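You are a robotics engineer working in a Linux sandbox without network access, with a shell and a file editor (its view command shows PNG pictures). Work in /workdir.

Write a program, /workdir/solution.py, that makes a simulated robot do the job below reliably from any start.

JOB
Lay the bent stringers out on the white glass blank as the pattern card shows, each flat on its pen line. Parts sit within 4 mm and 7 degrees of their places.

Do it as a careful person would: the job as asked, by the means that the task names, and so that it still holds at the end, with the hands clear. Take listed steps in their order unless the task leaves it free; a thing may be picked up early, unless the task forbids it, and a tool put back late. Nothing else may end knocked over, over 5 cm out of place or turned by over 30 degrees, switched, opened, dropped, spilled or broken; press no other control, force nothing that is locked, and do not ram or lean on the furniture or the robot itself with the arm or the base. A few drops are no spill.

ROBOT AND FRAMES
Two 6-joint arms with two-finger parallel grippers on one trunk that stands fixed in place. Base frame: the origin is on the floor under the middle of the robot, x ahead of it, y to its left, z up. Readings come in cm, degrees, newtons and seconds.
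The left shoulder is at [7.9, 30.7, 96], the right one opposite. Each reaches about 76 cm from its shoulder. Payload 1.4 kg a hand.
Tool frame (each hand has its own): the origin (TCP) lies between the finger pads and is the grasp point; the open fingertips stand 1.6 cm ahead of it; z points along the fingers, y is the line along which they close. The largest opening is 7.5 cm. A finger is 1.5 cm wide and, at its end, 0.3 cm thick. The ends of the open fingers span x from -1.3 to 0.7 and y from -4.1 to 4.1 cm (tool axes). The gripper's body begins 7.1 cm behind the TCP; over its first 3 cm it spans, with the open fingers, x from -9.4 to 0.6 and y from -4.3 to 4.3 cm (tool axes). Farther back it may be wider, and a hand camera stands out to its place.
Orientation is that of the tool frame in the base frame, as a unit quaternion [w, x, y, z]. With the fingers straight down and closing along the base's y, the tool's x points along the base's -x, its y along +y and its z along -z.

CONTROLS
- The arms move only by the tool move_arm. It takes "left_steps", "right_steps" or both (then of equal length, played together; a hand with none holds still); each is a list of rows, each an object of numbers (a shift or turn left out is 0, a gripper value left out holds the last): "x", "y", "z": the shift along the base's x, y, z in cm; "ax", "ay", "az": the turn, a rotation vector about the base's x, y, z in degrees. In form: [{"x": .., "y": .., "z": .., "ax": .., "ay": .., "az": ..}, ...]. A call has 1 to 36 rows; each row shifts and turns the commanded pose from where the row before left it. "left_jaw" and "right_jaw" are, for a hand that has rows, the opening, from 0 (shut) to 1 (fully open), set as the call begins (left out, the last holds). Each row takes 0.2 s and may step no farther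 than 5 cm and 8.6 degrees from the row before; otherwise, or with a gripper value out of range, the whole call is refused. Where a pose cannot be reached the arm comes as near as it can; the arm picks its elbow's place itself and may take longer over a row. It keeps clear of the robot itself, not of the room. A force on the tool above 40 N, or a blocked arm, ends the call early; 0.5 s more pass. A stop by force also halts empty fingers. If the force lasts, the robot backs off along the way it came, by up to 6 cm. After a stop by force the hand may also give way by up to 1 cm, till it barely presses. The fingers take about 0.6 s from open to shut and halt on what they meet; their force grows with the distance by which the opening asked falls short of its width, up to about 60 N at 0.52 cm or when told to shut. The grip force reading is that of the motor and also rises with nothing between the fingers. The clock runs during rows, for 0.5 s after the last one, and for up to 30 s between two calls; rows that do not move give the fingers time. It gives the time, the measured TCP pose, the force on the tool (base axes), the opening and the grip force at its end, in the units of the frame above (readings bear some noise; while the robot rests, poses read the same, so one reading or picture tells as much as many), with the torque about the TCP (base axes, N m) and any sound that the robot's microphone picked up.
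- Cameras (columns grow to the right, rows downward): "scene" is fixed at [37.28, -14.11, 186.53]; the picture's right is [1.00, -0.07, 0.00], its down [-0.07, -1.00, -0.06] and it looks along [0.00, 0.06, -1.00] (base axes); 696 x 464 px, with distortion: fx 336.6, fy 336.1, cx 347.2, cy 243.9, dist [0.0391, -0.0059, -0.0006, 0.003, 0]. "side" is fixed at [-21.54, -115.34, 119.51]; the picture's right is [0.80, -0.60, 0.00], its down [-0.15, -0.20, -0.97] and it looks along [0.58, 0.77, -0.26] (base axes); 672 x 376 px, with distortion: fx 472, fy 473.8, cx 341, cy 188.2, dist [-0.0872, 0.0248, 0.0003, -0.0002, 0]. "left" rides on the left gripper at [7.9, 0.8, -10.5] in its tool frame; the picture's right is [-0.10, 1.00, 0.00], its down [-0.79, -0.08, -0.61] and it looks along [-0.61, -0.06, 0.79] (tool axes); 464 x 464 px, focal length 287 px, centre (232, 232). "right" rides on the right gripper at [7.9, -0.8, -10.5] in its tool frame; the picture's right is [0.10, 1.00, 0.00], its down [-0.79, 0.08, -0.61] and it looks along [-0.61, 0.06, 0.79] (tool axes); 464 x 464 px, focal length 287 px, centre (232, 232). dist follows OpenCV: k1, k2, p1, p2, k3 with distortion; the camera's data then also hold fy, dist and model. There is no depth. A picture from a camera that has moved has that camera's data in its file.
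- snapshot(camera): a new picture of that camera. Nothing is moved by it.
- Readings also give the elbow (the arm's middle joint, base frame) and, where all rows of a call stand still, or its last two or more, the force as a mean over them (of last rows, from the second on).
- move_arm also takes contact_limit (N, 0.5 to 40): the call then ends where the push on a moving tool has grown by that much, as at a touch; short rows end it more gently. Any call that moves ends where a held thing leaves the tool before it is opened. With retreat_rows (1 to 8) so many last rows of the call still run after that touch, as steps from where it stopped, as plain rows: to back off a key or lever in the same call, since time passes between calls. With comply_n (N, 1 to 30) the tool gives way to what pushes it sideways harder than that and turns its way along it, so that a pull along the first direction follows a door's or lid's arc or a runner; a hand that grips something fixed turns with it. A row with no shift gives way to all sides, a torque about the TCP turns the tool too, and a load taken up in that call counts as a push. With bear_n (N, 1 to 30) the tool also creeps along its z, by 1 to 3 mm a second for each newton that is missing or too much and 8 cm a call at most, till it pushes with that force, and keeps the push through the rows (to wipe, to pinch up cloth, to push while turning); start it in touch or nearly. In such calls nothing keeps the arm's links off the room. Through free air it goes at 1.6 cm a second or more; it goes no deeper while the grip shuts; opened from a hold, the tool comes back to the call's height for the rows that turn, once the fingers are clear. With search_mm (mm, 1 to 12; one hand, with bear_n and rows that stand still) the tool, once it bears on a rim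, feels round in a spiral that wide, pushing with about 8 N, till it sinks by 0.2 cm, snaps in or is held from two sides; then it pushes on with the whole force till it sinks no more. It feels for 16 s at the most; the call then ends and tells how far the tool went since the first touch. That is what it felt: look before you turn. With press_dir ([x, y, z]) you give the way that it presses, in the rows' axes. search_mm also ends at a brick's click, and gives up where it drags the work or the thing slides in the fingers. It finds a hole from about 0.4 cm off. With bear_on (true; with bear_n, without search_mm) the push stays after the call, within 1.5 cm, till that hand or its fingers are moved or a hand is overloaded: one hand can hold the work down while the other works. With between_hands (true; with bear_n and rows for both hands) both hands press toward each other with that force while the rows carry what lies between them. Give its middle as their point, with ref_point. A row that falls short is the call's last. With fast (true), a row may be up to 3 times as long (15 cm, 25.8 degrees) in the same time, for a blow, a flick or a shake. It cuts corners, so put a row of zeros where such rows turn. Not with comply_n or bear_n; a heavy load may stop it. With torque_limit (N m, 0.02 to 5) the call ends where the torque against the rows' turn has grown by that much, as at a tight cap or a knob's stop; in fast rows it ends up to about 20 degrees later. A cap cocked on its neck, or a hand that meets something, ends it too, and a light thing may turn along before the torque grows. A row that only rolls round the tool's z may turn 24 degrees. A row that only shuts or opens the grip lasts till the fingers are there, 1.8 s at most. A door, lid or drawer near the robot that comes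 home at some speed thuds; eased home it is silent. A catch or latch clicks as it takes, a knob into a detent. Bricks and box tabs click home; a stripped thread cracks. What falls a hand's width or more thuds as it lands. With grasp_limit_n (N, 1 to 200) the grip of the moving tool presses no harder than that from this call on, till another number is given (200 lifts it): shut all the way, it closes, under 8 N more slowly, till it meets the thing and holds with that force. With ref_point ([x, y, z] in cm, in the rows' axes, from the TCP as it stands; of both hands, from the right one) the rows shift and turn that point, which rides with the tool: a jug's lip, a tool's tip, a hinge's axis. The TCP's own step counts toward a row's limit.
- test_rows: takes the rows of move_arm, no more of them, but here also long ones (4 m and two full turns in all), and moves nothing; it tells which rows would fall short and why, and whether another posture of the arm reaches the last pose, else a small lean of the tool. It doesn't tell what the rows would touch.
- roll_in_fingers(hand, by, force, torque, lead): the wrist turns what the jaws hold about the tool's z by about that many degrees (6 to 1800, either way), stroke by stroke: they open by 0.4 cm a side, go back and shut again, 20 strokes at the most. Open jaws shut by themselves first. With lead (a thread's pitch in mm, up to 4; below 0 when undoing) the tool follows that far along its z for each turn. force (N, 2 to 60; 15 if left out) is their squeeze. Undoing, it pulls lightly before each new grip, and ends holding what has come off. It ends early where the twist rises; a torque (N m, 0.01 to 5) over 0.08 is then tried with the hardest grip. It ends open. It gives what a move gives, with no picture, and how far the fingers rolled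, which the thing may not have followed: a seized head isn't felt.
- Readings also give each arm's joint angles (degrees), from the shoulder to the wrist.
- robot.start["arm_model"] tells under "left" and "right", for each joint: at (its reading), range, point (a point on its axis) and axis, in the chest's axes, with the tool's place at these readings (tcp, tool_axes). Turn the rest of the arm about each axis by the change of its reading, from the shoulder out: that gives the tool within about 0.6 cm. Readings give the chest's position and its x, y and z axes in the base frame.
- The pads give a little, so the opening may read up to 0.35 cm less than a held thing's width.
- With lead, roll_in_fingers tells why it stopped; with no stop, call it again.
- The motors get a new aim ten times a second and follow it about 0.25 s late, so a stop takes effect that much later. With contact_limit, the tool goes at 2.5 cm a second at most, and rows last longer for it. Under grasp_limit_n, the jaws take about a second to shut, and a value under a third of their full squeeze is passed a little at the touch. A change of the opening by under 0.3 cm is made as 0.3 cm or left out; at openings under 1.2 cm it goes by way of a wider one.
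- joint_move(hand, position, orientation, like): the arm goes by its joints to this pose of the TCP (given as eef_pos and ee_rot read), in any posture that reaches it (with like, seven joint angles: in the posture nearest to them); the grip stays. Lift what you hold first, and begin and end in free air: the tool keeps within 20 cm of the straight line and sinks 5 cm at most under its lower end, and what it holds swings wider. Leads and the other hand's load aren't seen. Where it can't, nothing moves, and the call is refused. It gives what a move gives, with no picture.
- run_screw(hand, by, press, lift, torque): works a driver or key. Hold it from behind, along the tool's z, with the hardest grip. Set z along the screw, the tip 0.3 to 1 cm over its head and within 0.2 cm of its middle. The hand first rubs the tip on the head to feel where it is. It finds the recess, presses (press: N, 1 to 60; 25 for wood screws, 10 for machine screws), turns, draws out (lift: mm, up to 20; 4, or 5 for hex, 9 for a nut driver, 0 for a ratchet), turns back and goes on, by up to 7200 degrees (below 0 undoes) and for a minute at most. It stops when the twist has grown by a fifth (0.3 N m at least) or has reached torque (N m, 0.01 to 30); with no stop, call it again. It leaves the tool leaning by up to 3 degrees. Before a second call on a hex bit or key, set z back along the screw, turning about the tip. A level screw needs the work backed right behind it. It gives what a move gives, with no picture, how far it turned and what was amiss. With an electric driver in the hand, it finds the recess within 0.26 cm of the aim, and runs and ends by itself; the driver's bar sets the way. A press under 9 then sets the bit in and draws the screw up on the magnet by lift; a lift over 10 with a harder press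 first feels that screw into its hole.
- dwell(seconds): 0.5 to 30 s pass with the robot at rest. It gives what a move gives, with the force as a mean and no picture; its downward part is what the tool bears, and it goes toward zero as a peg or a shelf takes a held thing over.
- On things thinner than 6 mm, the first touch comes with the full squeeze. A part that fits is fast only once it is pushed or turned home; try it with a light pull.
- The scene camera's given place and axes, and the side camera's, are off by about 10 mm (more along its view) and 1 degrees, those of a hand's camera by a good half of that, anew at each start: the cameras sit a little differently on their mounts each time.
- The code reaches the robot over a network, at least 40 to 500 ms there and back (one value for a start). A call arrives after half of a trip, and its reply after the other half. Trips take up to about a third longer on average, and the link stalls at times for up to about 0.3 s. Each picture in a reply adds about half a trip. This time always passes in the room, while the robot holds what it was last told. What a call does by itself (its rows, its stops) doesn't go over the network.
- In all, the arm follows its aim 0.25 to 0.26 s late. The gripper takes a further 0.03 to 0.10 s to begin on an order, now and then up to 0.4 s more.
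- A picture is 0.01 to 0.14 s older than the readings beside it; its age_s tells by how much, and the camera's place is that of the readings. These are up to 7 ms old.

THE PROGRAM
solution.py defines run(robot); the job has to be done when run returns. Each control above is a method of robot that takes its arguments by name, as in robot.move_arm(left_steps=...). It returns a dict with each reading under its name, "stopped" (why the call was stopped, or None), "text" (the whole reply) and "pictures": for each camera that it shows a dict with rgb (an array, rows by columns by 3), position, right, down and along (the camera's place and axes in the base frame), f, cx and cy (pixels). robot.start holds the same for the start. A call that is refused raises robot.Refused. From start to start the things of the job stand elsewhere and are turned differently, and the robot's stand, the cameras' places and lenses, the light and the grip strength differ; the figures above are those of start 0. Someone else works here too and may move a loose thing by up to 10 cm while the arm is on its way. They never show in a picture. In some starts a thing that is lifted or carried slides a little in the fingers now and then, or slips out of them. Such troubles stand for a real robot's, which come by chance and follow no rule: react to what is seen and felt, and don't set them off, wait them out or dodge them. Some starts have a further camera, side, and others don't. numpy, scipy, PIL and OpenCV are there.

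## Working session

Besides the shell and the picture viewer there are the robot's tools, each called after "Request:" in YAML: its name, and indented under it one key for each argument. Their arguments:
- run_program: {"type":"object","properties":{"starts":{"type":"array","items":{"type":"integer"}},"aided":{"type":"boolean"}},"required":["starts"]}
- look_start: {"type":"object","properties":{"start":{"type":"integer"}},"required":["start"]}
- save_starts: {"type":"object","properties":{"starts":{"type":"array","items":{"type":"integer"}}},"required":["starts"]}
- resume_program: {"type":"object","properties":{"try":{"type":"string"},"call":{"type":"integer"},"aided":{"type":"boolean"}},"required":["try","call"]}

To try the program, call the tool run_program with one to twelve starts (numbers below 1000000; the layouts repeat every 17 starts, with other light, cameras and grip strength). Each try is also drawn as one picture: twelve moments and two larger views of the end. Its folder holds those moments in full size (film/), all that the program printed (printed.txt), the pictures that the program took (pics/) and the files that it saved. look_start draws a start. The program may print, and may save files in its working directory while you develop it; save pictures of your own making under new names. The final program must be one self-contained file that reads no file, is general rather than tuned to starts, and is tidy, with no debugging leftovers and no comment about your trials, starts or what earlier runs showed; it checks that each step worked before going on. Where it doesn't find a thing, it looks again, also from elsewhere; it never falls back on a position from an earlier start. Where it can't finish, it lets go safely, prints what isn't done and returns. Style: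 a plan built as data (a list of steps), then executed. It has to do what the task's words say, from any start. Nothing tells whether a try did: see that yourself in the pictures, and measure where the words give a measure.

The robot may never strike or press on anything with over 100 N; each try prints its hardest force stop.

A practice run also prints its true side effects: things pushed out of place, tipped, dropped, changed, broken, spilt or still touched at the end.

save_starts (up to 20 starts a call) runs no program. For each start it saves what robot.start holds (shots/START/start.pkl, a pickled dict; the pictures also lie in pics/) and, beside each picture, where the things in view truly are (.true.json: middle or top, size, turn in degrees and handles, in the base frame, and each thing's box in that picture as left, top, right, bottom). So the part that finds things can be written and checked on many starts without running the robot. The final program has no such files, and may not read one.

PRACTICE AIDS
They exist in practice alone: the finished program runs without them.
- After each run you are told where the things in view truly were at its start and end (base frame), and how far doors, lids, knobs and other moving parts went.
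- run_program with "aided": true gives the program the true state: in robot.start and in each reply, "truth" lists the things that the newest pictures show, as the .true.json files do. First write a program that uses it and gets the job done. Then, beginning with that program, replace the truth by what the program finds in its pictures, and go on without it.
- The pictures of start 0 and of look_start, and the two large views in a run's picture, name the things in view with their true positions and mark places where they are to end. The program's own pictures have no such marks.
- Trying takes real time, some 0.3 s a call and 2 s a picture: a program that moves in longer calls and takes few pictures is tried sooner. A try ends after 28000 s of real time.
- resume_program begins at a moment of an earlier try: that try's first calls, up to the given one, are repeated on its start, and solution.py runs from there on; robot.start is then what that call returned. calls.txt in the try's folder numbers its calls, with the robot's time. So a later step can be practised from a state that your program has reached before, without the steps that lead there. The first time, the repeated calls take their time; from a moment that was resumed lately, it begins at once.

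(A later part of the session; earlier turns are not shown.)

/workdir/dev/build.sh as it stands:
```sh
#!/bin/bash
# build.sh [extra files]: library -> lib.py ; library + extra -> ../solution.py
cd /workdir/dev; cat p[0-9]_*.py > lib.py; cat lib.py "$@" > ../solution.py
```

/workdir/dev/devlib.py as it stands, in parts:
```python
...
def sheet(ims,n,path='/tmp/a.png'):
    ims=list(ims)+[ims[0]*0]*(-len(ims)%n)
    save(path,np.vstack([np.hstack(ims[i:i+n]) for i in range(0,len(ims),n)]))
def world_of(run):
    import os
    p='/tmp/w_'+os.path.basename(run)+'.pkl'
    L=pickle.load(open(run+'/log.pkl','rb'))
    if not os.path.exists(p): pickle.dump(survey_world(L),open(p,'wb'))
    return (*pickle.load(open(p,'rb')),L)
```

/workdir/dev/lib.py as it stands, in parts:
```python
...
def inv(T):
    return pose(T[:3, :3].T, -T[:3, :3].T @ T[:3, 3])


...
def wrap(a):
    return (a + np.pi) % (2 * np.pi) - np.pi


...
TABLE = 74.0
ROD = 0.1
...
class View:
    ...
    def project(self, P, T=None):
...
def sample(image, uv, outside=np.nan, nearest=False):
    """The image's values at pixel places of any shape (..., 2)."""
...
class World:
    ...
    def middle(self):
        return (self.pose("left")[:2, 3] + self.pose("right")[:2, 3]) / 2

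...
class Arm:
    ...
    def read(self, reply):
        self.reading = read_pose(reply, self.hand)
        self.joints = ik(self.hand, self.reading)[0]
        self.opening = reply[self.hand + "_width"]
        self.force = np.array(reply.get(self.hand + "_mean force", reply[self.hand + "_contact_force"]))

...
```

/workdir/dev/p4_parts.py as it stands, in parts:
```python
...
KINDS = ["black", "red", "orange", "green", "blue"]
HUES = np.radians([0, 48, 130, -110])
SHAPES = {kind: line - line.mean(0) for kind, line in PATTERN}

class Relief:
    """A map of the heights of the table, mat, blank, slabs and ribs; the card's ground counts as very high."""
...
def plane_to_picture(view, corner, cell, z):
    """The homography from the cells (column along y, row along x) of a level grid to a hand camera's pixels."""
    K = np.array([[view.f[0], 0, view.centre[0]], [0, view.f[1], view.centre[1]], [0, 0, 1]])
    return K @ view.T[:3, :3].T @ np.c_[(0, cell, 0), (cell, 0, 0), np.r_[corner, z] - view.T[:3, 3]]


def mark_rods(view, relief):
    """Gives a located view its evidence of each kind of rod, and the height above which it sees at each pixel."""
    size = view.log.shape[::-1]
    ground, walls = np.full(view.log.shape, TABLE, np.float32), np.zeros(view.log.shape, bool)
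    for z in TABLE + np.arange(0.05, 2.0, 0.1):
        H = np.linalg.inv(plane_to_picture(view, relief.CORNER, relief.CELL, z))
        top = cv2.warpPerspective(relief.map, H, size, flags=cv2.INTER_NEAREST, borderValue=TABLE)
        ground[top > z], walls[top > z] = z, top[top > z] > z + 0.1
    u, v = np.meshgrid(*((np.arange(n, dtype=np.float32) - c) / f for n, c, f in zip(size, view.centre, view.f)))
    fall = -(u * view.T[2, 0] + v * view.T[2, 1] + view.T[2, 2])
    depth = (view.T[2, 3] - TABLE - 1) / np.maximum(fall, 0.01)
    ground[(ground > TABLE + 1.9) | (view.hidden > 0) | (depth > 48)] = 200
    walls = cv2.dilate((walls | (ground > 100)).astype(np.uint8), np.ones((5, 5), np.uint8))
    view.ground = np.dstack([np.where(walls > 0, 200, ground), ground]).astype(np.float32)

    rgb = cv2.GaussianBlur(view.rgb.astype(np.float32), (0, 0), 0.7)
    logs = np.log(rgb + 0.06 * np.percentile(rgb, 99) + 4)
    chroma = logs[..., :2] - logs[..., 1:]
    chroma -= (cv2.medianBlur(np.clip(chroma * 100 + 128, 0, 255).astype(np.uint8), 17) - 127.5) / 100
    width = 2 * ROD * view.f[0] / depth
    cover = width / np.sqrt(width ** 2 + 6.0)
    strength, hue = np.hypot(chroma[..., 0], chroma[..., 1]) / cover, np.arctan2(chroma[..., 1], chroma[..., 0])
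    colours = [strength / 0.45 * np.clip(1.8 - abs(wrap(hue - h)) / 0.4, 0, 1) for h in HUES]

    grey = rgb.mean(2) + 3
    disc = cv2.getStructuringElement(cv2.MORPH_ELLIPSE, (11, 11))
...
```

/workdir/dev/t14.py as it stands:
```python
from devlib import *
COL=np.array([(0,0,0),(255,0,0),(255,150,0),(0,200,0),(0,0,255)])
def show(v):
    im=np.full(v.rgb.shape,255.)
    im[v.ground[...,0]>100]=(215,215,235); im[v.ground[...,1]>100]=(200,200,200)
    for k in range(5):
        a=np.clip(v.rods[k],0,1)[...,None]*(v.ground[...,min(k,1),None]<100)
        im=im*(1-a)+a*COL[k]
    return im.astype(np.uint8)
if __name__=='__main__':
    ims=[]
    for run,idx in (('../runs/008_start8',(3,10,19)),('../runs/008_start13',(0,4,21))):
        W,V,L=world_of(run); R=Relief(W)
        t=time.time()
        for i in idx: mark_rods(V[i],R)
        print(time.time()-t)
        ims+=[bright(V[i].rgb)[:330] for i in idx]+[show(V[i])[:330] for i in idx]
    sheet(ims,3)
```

View /tmp/a.png

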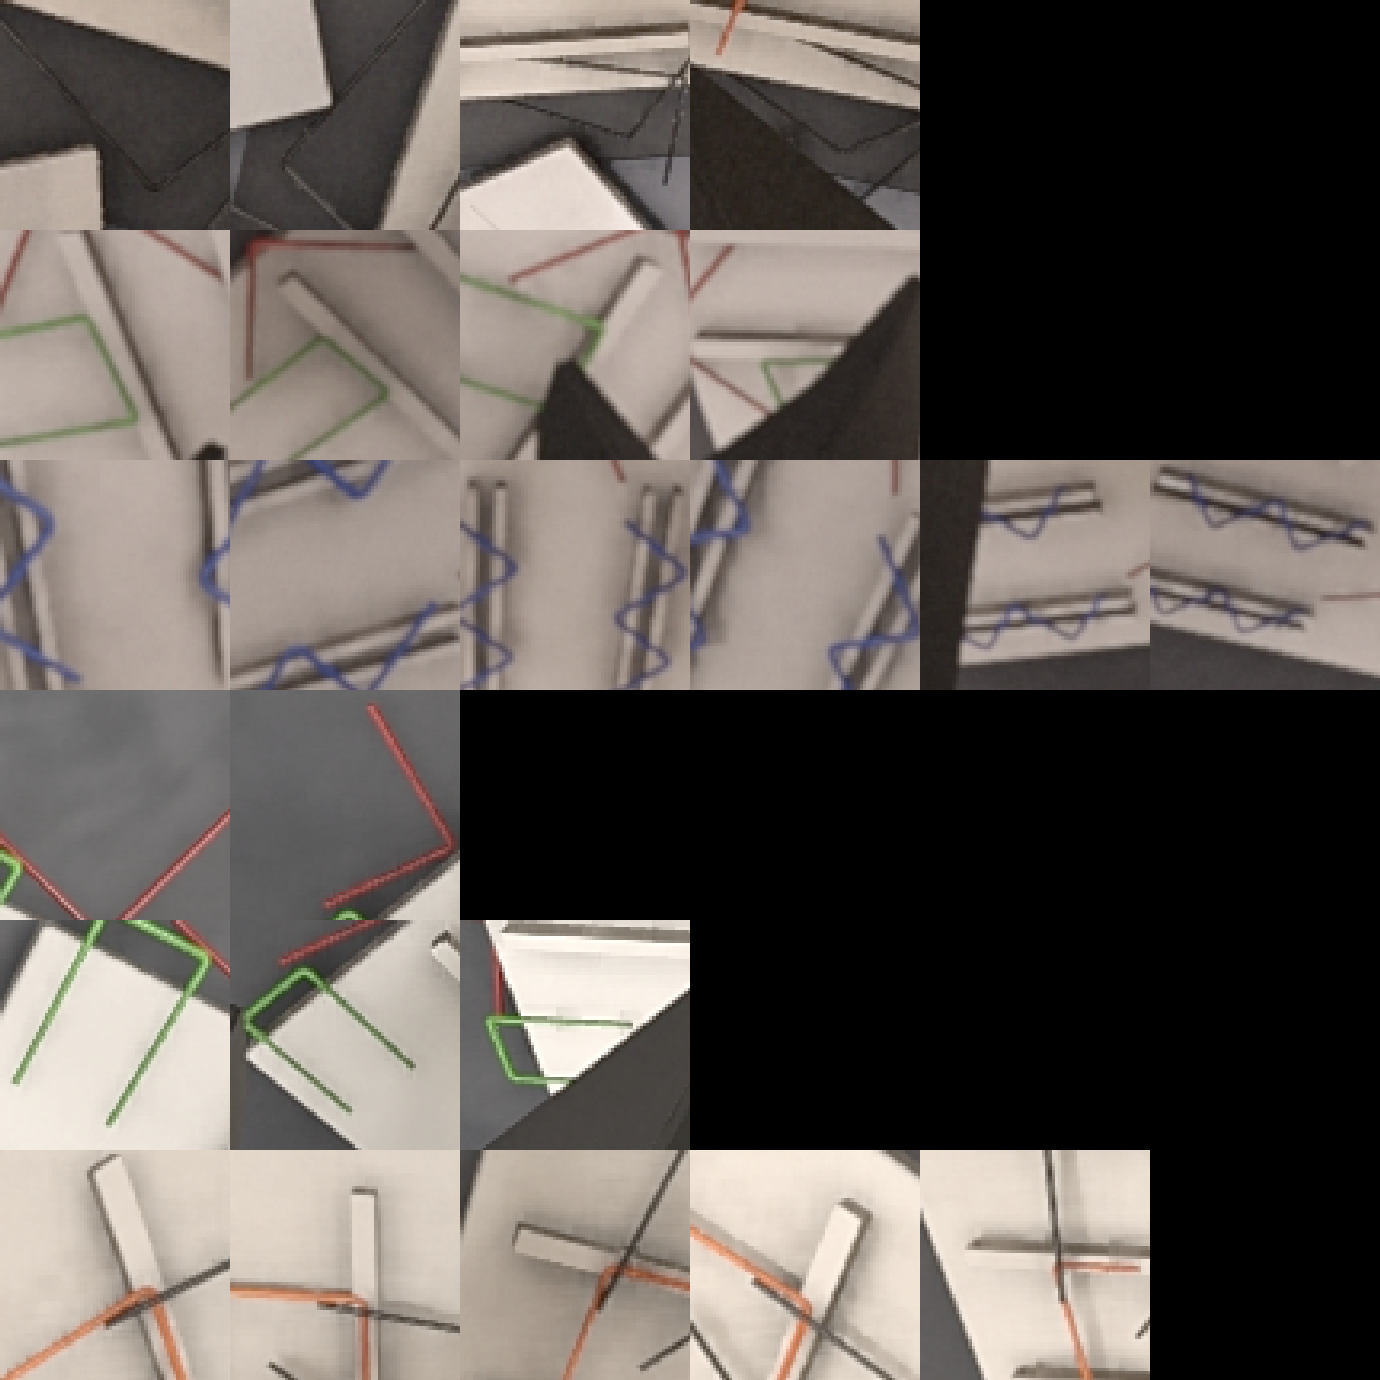

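```bash
cd /workdir/dev; python - <<'EOF'
s=open('p4_parts.py').read()
s=s.replace("chroma = logs[..., :2] - logs[..., 1:]","chroma = logs - np.roll(logs, -1, 2)")
open('p4_parts.py','w').write(s)
EOF
./build.sh probe4.py; python t14.py
```

```text
0.2859680652618408
0.25460171699523926
```

View /tmp/a.png

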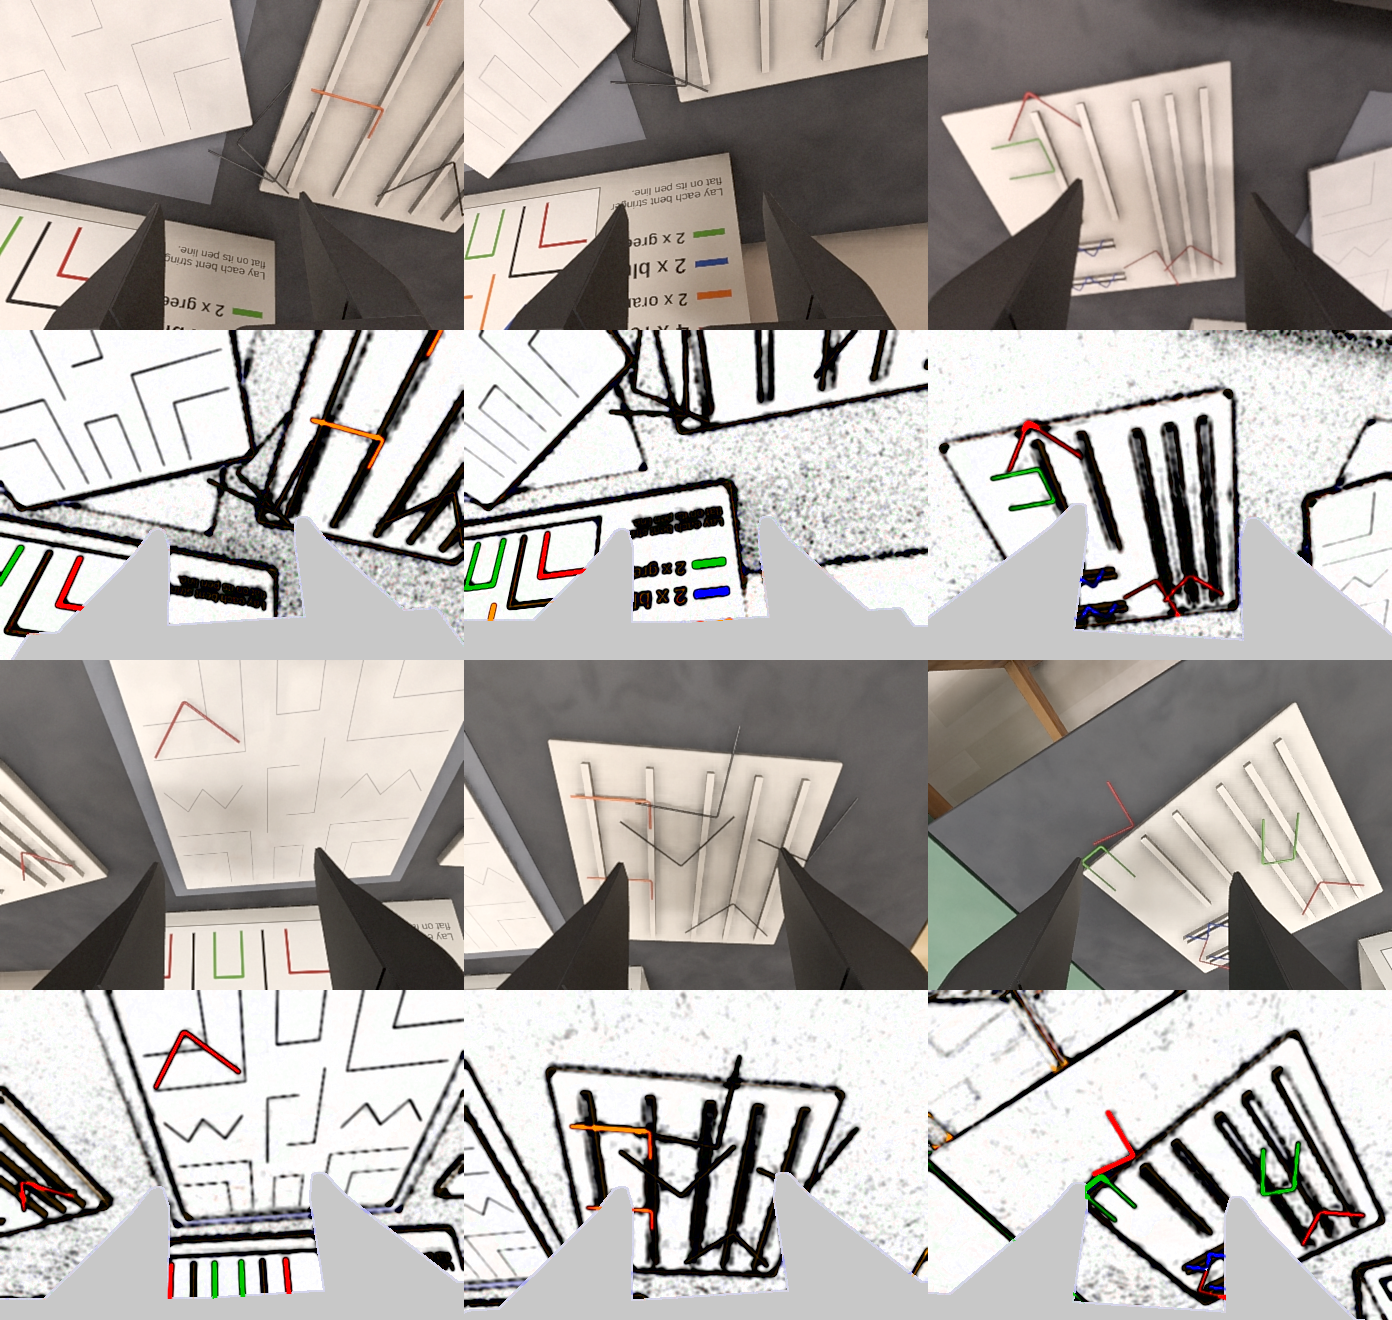

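```bash
cd /workdir/dev; python - <<'EOF'
s=open('p4_parts.py').read()
s=s.replace("H = np.linalg.inv(plane_to_picture(view, relief.CORNER, relief.CELL, z))","H = plane_to_picture(view, relief.CORNER, relief.CELL, z)")
open('p4_parts.py','w').write(s)
EOF
./build.sh probe4.py; python t14.py
```

```text
0.2849435806274414
0.2682156562805176
```

View /tmp/a.png

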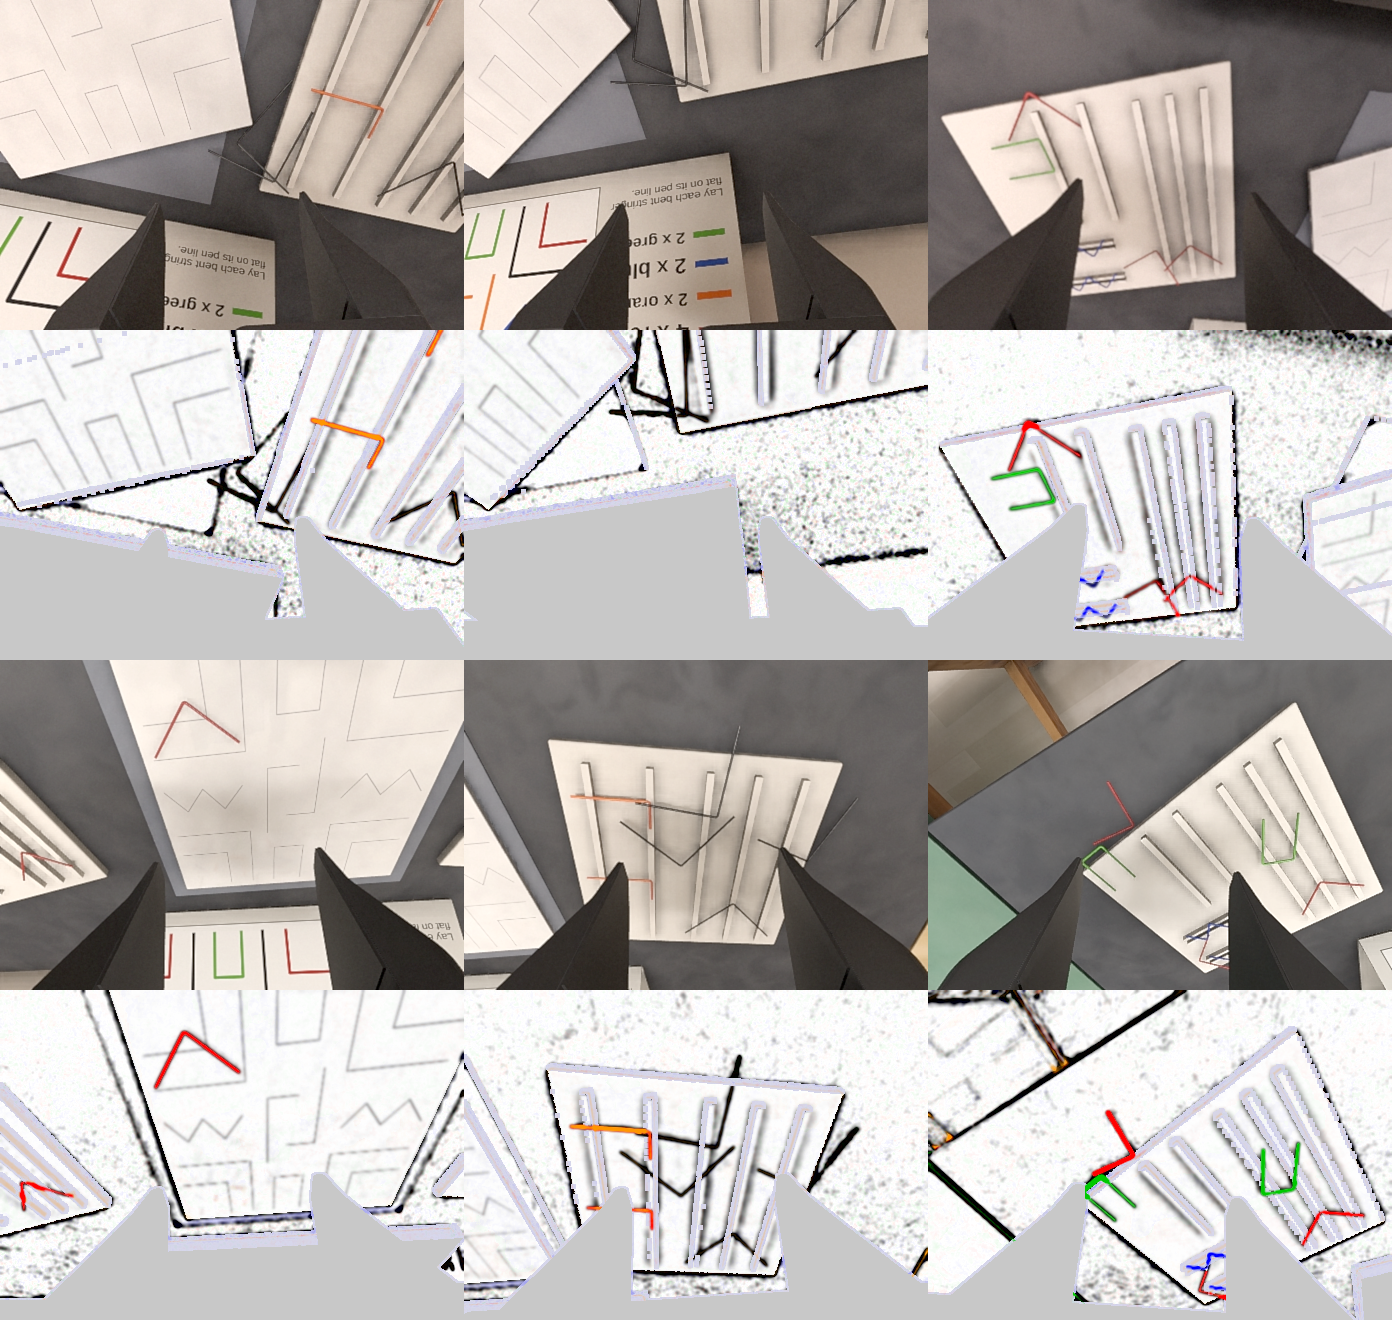

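```bash
cd /workdir/dev; python - <<'EOF'
s=open('p4_parts.py').read()
i=s.index("def mark_rods")
s=s[:i]+'''def disc(radius):
    return cv2.getStructuringElement(cv2.MORPH_ELLIPSE, (2 * radius + 1,) * 2)


def blur(image, sigma):
    return cv2.GaussianBlur(image, (0, 0), sigma)


def mark_rods(view, relief):
    """Gives a located view its evidence of each kind of rod, and the height above which that counts at each pixel."""
    size = view.log.shape[::-1]
    ground = np.full(view.log.shape, TABLE, np.float32)
    walls = np.zeros(view.log.shape, np.uint8)
    for z in TABLE + np.arange(0.05, 2.0, 0.1):
        top = cv2.warpPerspective(relief.map, plane_to_picture(view, relief.CORNER, relief.CELL, z), size,
                                  flags=cv2.INTER_NEAREST, borderValue=TABLE)
        ground[top > z], walls[top > z] = z, top[top > z] > z + 0.13
    u, v = np.meshgrid(*((np.arange(n, dtype=np.float32) - c) / f for n, c, f in zip(size, view.centre, view.f)))
    depth = (view.T[2, 3] - TABLE - 1) / np.maximum(-(u * view.T[2, 0] + v * view.T[2, 1] + view.T[2, 2]), 0.01)
    ground[(ground > TABLE + 1.9) | (view.hidden > 0) | (depth > 48)] = UNSEEN
    low = ground < TABLE + 0.3
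    steps = cv2.morphologyEx(ground, cv2.MORPH_GRADIENT, disc(3)) > 0.12
    view.ground = [np.where((cv2.dilate(walls, disc(2)) > 0) | (steps & low), UNSEEN, ground)] + [ground] * 4

    rgb = blur(view.rgb.astype(np.float32), 0.7)
    logs = np.log(rgb + 0.06 * np.percentile(rgb, 99) + 4)
    chroma = logs - np.roll(logs, -1, 2)
    chroma -= (cv2.medianBlur(np.clip(chroma * 100 + 128, 0, 255).astype(np.uint8), 21) - 127.5) / 100
    width = 2 * ROD * view.f[0] / depth
    cover = width / np.sqrt(width ** 2 + 6.0)
    strength, hue = np.hypot(chroma[..., 0], chroma[..., 1]) / cover, np.arctan2(chroma[..., 1], chroma[..., 0])
    colours = [strength / 0.45 * np.clip(2.2 - abs(wrap(hue - h)) / 0.4, 0, 1) for h in HUES]
    view.hue, view.strength = hue, strength

    grey = rgb.mean(2) + 3
    dark = blur(1 - grey / cv2.morphologyEx(grey, cv2.MORPH_CLOSE, disc(6)), 1.2) * np.sqrt(width ** 2 + 16) / width / 0.6
    sharp = blur(view.rgb.astype(np.float32).mean(2), 0.4) + 3
    usual = cv2.medianBlur(np.clip(sharp, 0, 255).astype(np.uint8), 15) + 0.5
    odd = blur(abs(sharp - usual) / usual, 1.2)
    odd = (odd - np.median(odd[low]) if low.any() else odd) / cover / 0.13
    black = np.where(low, odd, dark) * np.clip(2 - strength / 0.2, 0, 1)
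    view.rods = [e.astype(np.float32) for e in [black] + colours]


def vote(evidence):
    return np.clip((evidence - 0.3) / 0.35, 0, 1)


def sweep(views, low, high):
    """For each kind, the points within a rectangle of the table where the views agree on a rod."""
    cell, levels = 0.17, TABLE + np.arange(0.1, 3.9, 0.17)
    size = tuple(int(n) for n in (np.asarray(high) - low)[::-1] / cell + 1)
    votes = [[(vote(cv2.dilate(e, disc(1)) / 2 + e / 2) * 100).astype(np.uint8) for e in view.rods] for view in views]
    best, height = np.zeros((2, len(KINDS)) + size[::-1], np.float32)
    for z in levels:
        total, count = np.zeros((len(KINDS),) + size[::-1], np.uint16), np.zeros((2,) + size[::-1], np.uint16)
        for view, images in zip(views, votes):
            H = plane_to_picture(view, low, cell, z)
            front = np.add.outer(H[2, 1] * np.arange(size[1]) + H[2, 2], H[2, 0] * np.arange(size[0])) > 0
            seen = [cv2.warpPerspective((ground < z).view(np.uint8), H, size, flags=cv2.WARP_INVERSE_MAP) * front
                    for ground in view.ground[:2]]
            count += seen
            for k, image in enumerate(images):
                total[k] += cv2.warpPerspective(image, H, size, flags=cv2.WARP_INVERSE_MAP | cv2.INTER_LINEAR) * seen[k > 0]
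        agreed = total / (count[[0, 1, 1, 1, 1]] + np.float32(0.8)) / 100
        height[agreed > best] = z
        best = np.maximum(best, agreed)
    sweep.maps = best, height
    return [np.c_[np.argwhere(b > 0.57) * cell + low, h[b > 0.57]] for b, h in zip(best, height)]
'''
s=s.replace('SHAPES = {','UNSEEN = np.float32(200)\nSHAPES = {')
open('p4_parts.py','w').write(s)
EOF
./build.sh probe4.py; cat > t15.py <<'EOF'
from devlib import *
COL=np.array([(0,0,0),(255,0,0),(255,150,0),(0,200,0),(0,0,255)])
ims=[]
for run in sys.argv[1:]:
    W,V,L=world_of('../runs/'+run); R=Relief(W)
    for v in V: mark_rods(v,R)
    m=W.middle(); t=time.time(); pts=sweep(V,m-(19,52),m+(25,52)); print(time.time()-t,[len(p) for p in pts])
    b,h=sweep.maps
    im=np.full(b.shape[1:]+(3,),255.)
    for k in range(5):
        a=np.where(b[k]>.57,1,b[k]*.5)[...,None]; im=im*(1-a)+a*COL[k]
    ims.append(cv2.resize(im[::-1,::-1].astype(np.uint8),None,fx=2.3,fy=2.3,interpolation=cv2.INTER_NEAREST))
sheet(ims,1)
EOF
python t15.py 008_start8 008_start13
```

```text
5.693943023681641 [10399, 566, 242, 150, 240]
5.9561755657196045 [7182, 1037, 352, 456, 299]
```

View /tmp/a.png

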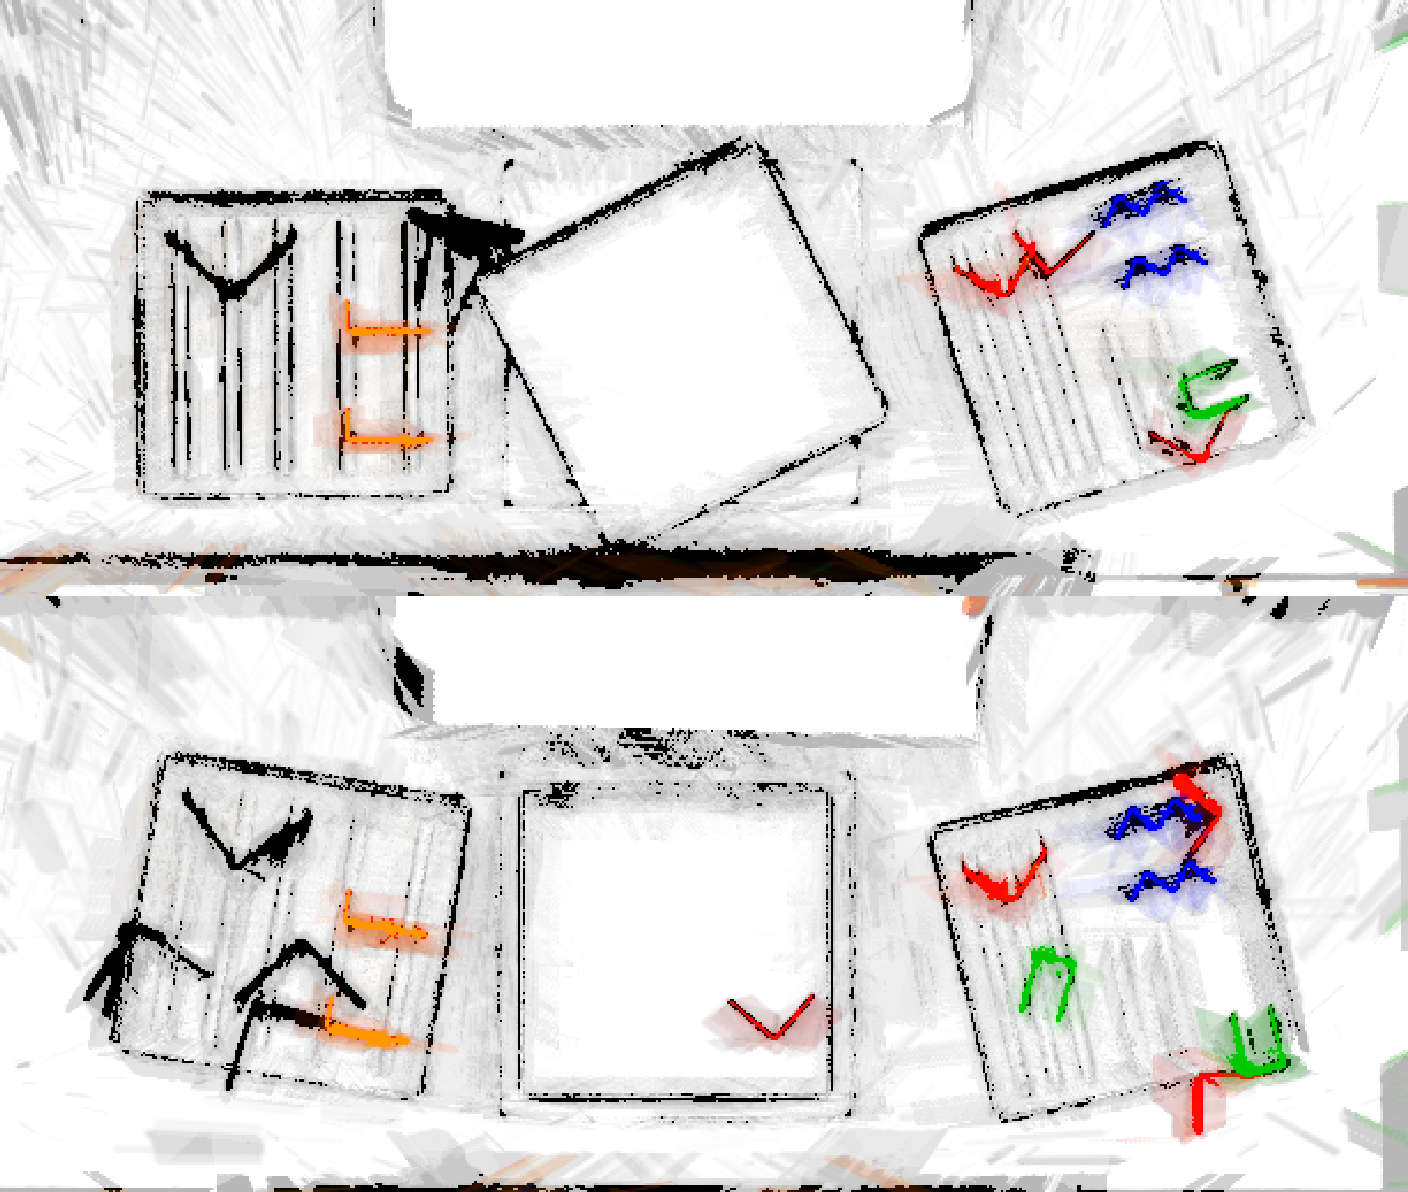

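```bash
cd /workdir/dev; python - <<'EOF'
s=open('p4_parts.py').read()
i=s.index("    rgb = blur(view.rgb.astype(np.float32), 0.7)")
s=s[:i]+'''    rgb = view.rgb.astype(np.float32)
    logs = np.log(blur(rgb, 0.7) + 0.06 * np.percentile(rgb, 99) + 4)
    chroma = logs - np.roll(logs, -1, 2)
    chroma -= (cv2.medianBlur(np.clip(chroma * 100 + 128, 0, 255).astype(np.uint8), 21) - 127.5) / 100
    strength, hue = np.hypot(chroma[..., 0], chroma[..., 1]), np.arctan2(chroma[..., 1], chroma[..., 0])
    colours = [strength / 0.7 * np.clip(2.2 - abs(wrap(hue - h)) / 0.4, 0, 1) for h in HUES]
    view.hue, view.strength = hue, strength
    grey = rgb.mean(2) + 3
    dark = (1 - grey / cv2.morphologyEx(blur(grey, 0.7), cv2.MORPH_CLOSE, disc(7))) / 0.6
    usual = cv2.medianBlur(np.clip(grey, 0, 255).astype(np.uint8), 15) + 0.5
    odd = abs(blur(grey, 0.4) - usual) / usual / 0.22
    view.width = width = np.clip(2 * ROD * view.f[0] / depth, 1, 6)
    view.rods = [ridges(e.astype(np.float32), width) for e in [np.where(low, odd, dark)] + colours]
    view.rods[0] *= np.clip(2 - blur(strength, 1.0) / 0.09, 0, 1)


def ridges(image, width, sigma=1.5):
    """How much each pixel looks like the middle of a bright line that wide; 1 for a line of height 1."""
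    smooth = blur(image, sigma)
    xx, yy, xy, x, y = (cv2.Sobel(smooth, -1, i, j, scale=s) for i, j, s in
                        ((2, 0, 0.25), (0, 2, 0.25), (1, 1, 0.25), (1, 0, 0.125), (0, 1, 0.125)))
    root = np.hypot((xx - yy) / 2, xy)
    across, along = root - (xx + yy) / 2, -root - (xx + yy) / 2
    spread = sigma ** 2 + 0.9 + width ** 2 / 12
    height = (across - 0.5 * abs(along)) * spread ** 1.5 * 2.5 / width
    off_middle = np.hypot(x, y) / np.maximum(across, 1e-6)
    return (np.maximum(height, 0) * np.clip(1.6 - off_middle / 1.2, 0, 1)).astype(np.float32)


def vote(evidence):
    return np.clip((evidence - 0.25) / 0.3, 0, 1)


'''+s[s.index("def sweep"):]
s=s.replace("vote(cv2.dilate(e, disc(1)) / 2 + e / 2)","vote(e)")
open('p4_parts.py','w').write(s)
EOF
./build.sh probe4.py; python t14.py; cp /tmp/a.png /tmp/b.png; python t15.py 008_start8 008_start13
```

```text
0.3593616485595703
4.544986724853516 [262, 41, 13, 0, 3]
3.8411002159118652 [408, 118, 42, 71, 21]Traceback (most recent call last):
  File "/workdir/dev/t14.py", line 17, in <module>
    ims+=[bright(V[i].rgb)[:330] for i in idx]+[show(V[i])[:330] for i in idx]
                                                ~~~~^^^^^^
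  File "/workdir/dev/t14.py", line 5, in show
    im[v.ground[...,0]>100]=(215,215,235); im[v.ground[...,1]>100]=(200,200,200)
       ~~~~~~~~^^^^^^^
TypeError: list indices must be integers or slices, not tuple
```

View /tmp/a.png

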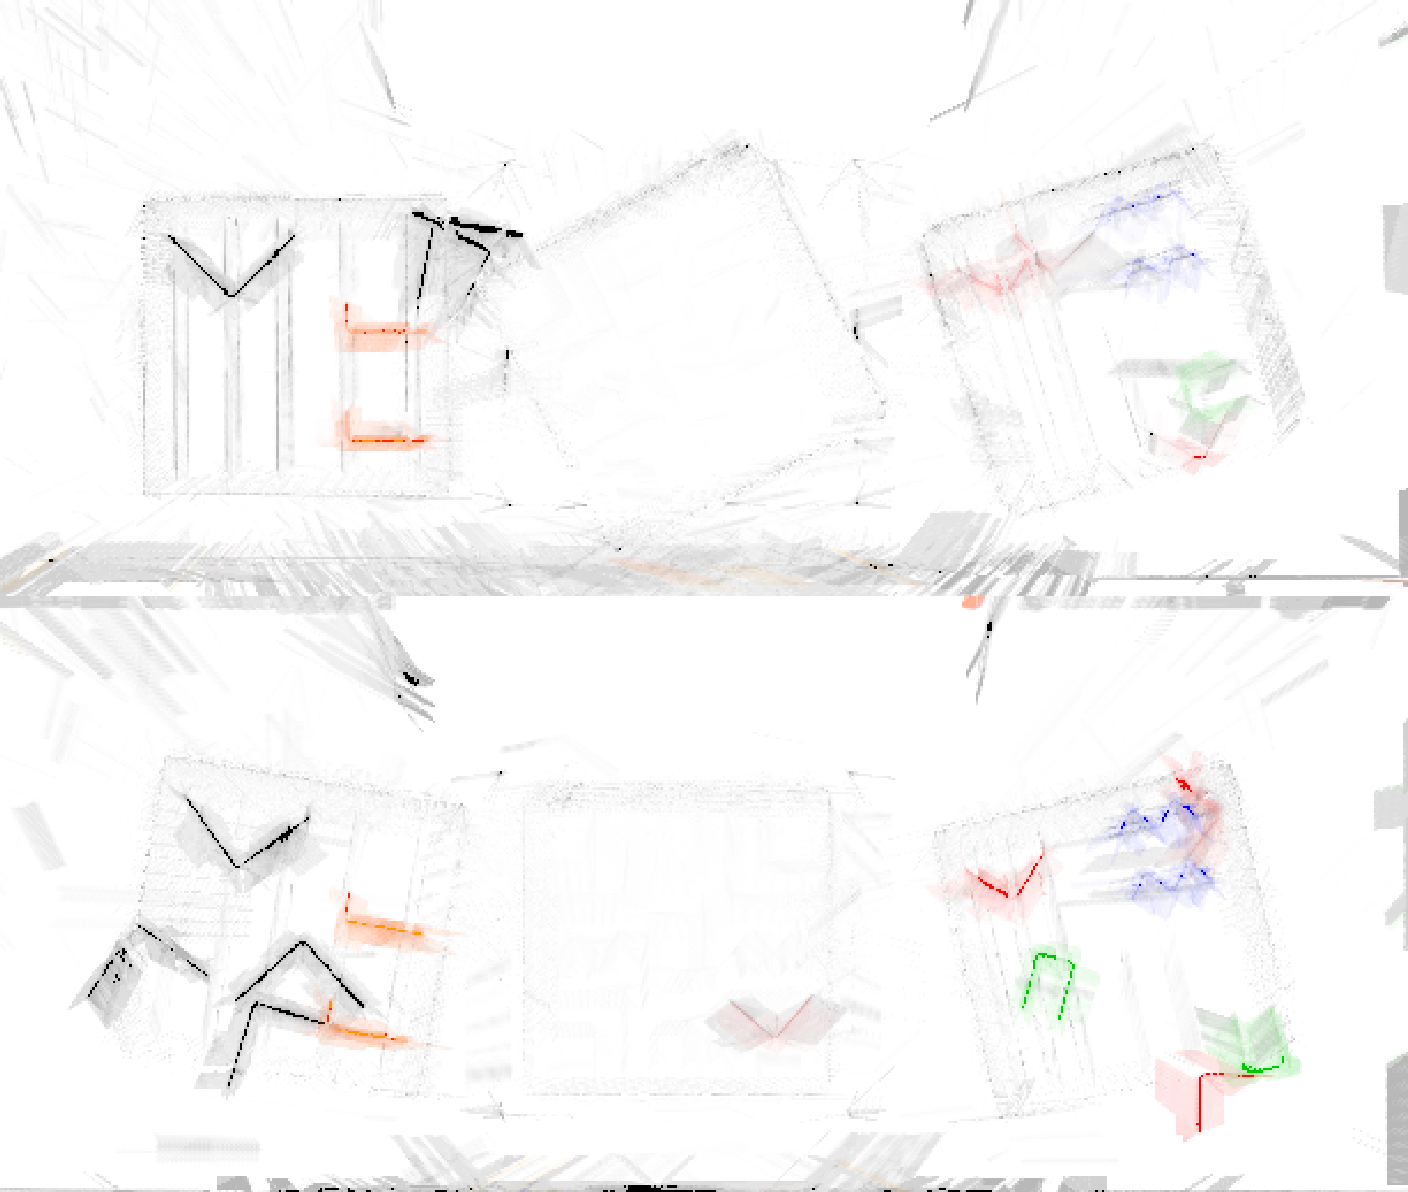

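```bash
cd /workdir/dev; sed -i 's|strength / 0.7 \*|strength / 0.3 *|' p4_parts.py; ./build.sh probe4.py; cat > t16.py <<'EOF'
from devlib import *
ims=[]
for run in sys.argv[1:]:
    W,V,L=world_of('../runs/'+run); R=Relief(W)
    for v in V: mark_rods(v,R)
    m=W.middle(); X,Y=np.meshgrid(np.arange(27,-20,-.25)+m[0],np.arange(56,-56,-.25)+m[1],indexing='ij'); P=np.stack([X,Y,X*0+75.8],-1)
    c=sum((sample(v.ground[1],v.project(P),200,True)<100)&(np.linalg.norm(P-v.T[:3,3],axis=2)<36)&((P-v.T[:3,3])@v.T[:3,2]>1) for v in V)
    im=cv2.applyColorMap((np.minimum(c,8)*31).astype(np.uint8),cv2.COLORMAP_JET)[...,::-1].copy()
    h=R.height(P); im[cv2.morphologyEx(h,cv2.MORPH_GRADIENT,disc(1))>.15]=255
    ims.append(cv2.resize(im,None,fx=2.5,fy=2.5,interpolation=cv2.INTER_NEAREST))
sheet(ims,1)
EOF
python t16.py 008_start8 008_start13
```

```text
(no output)
```

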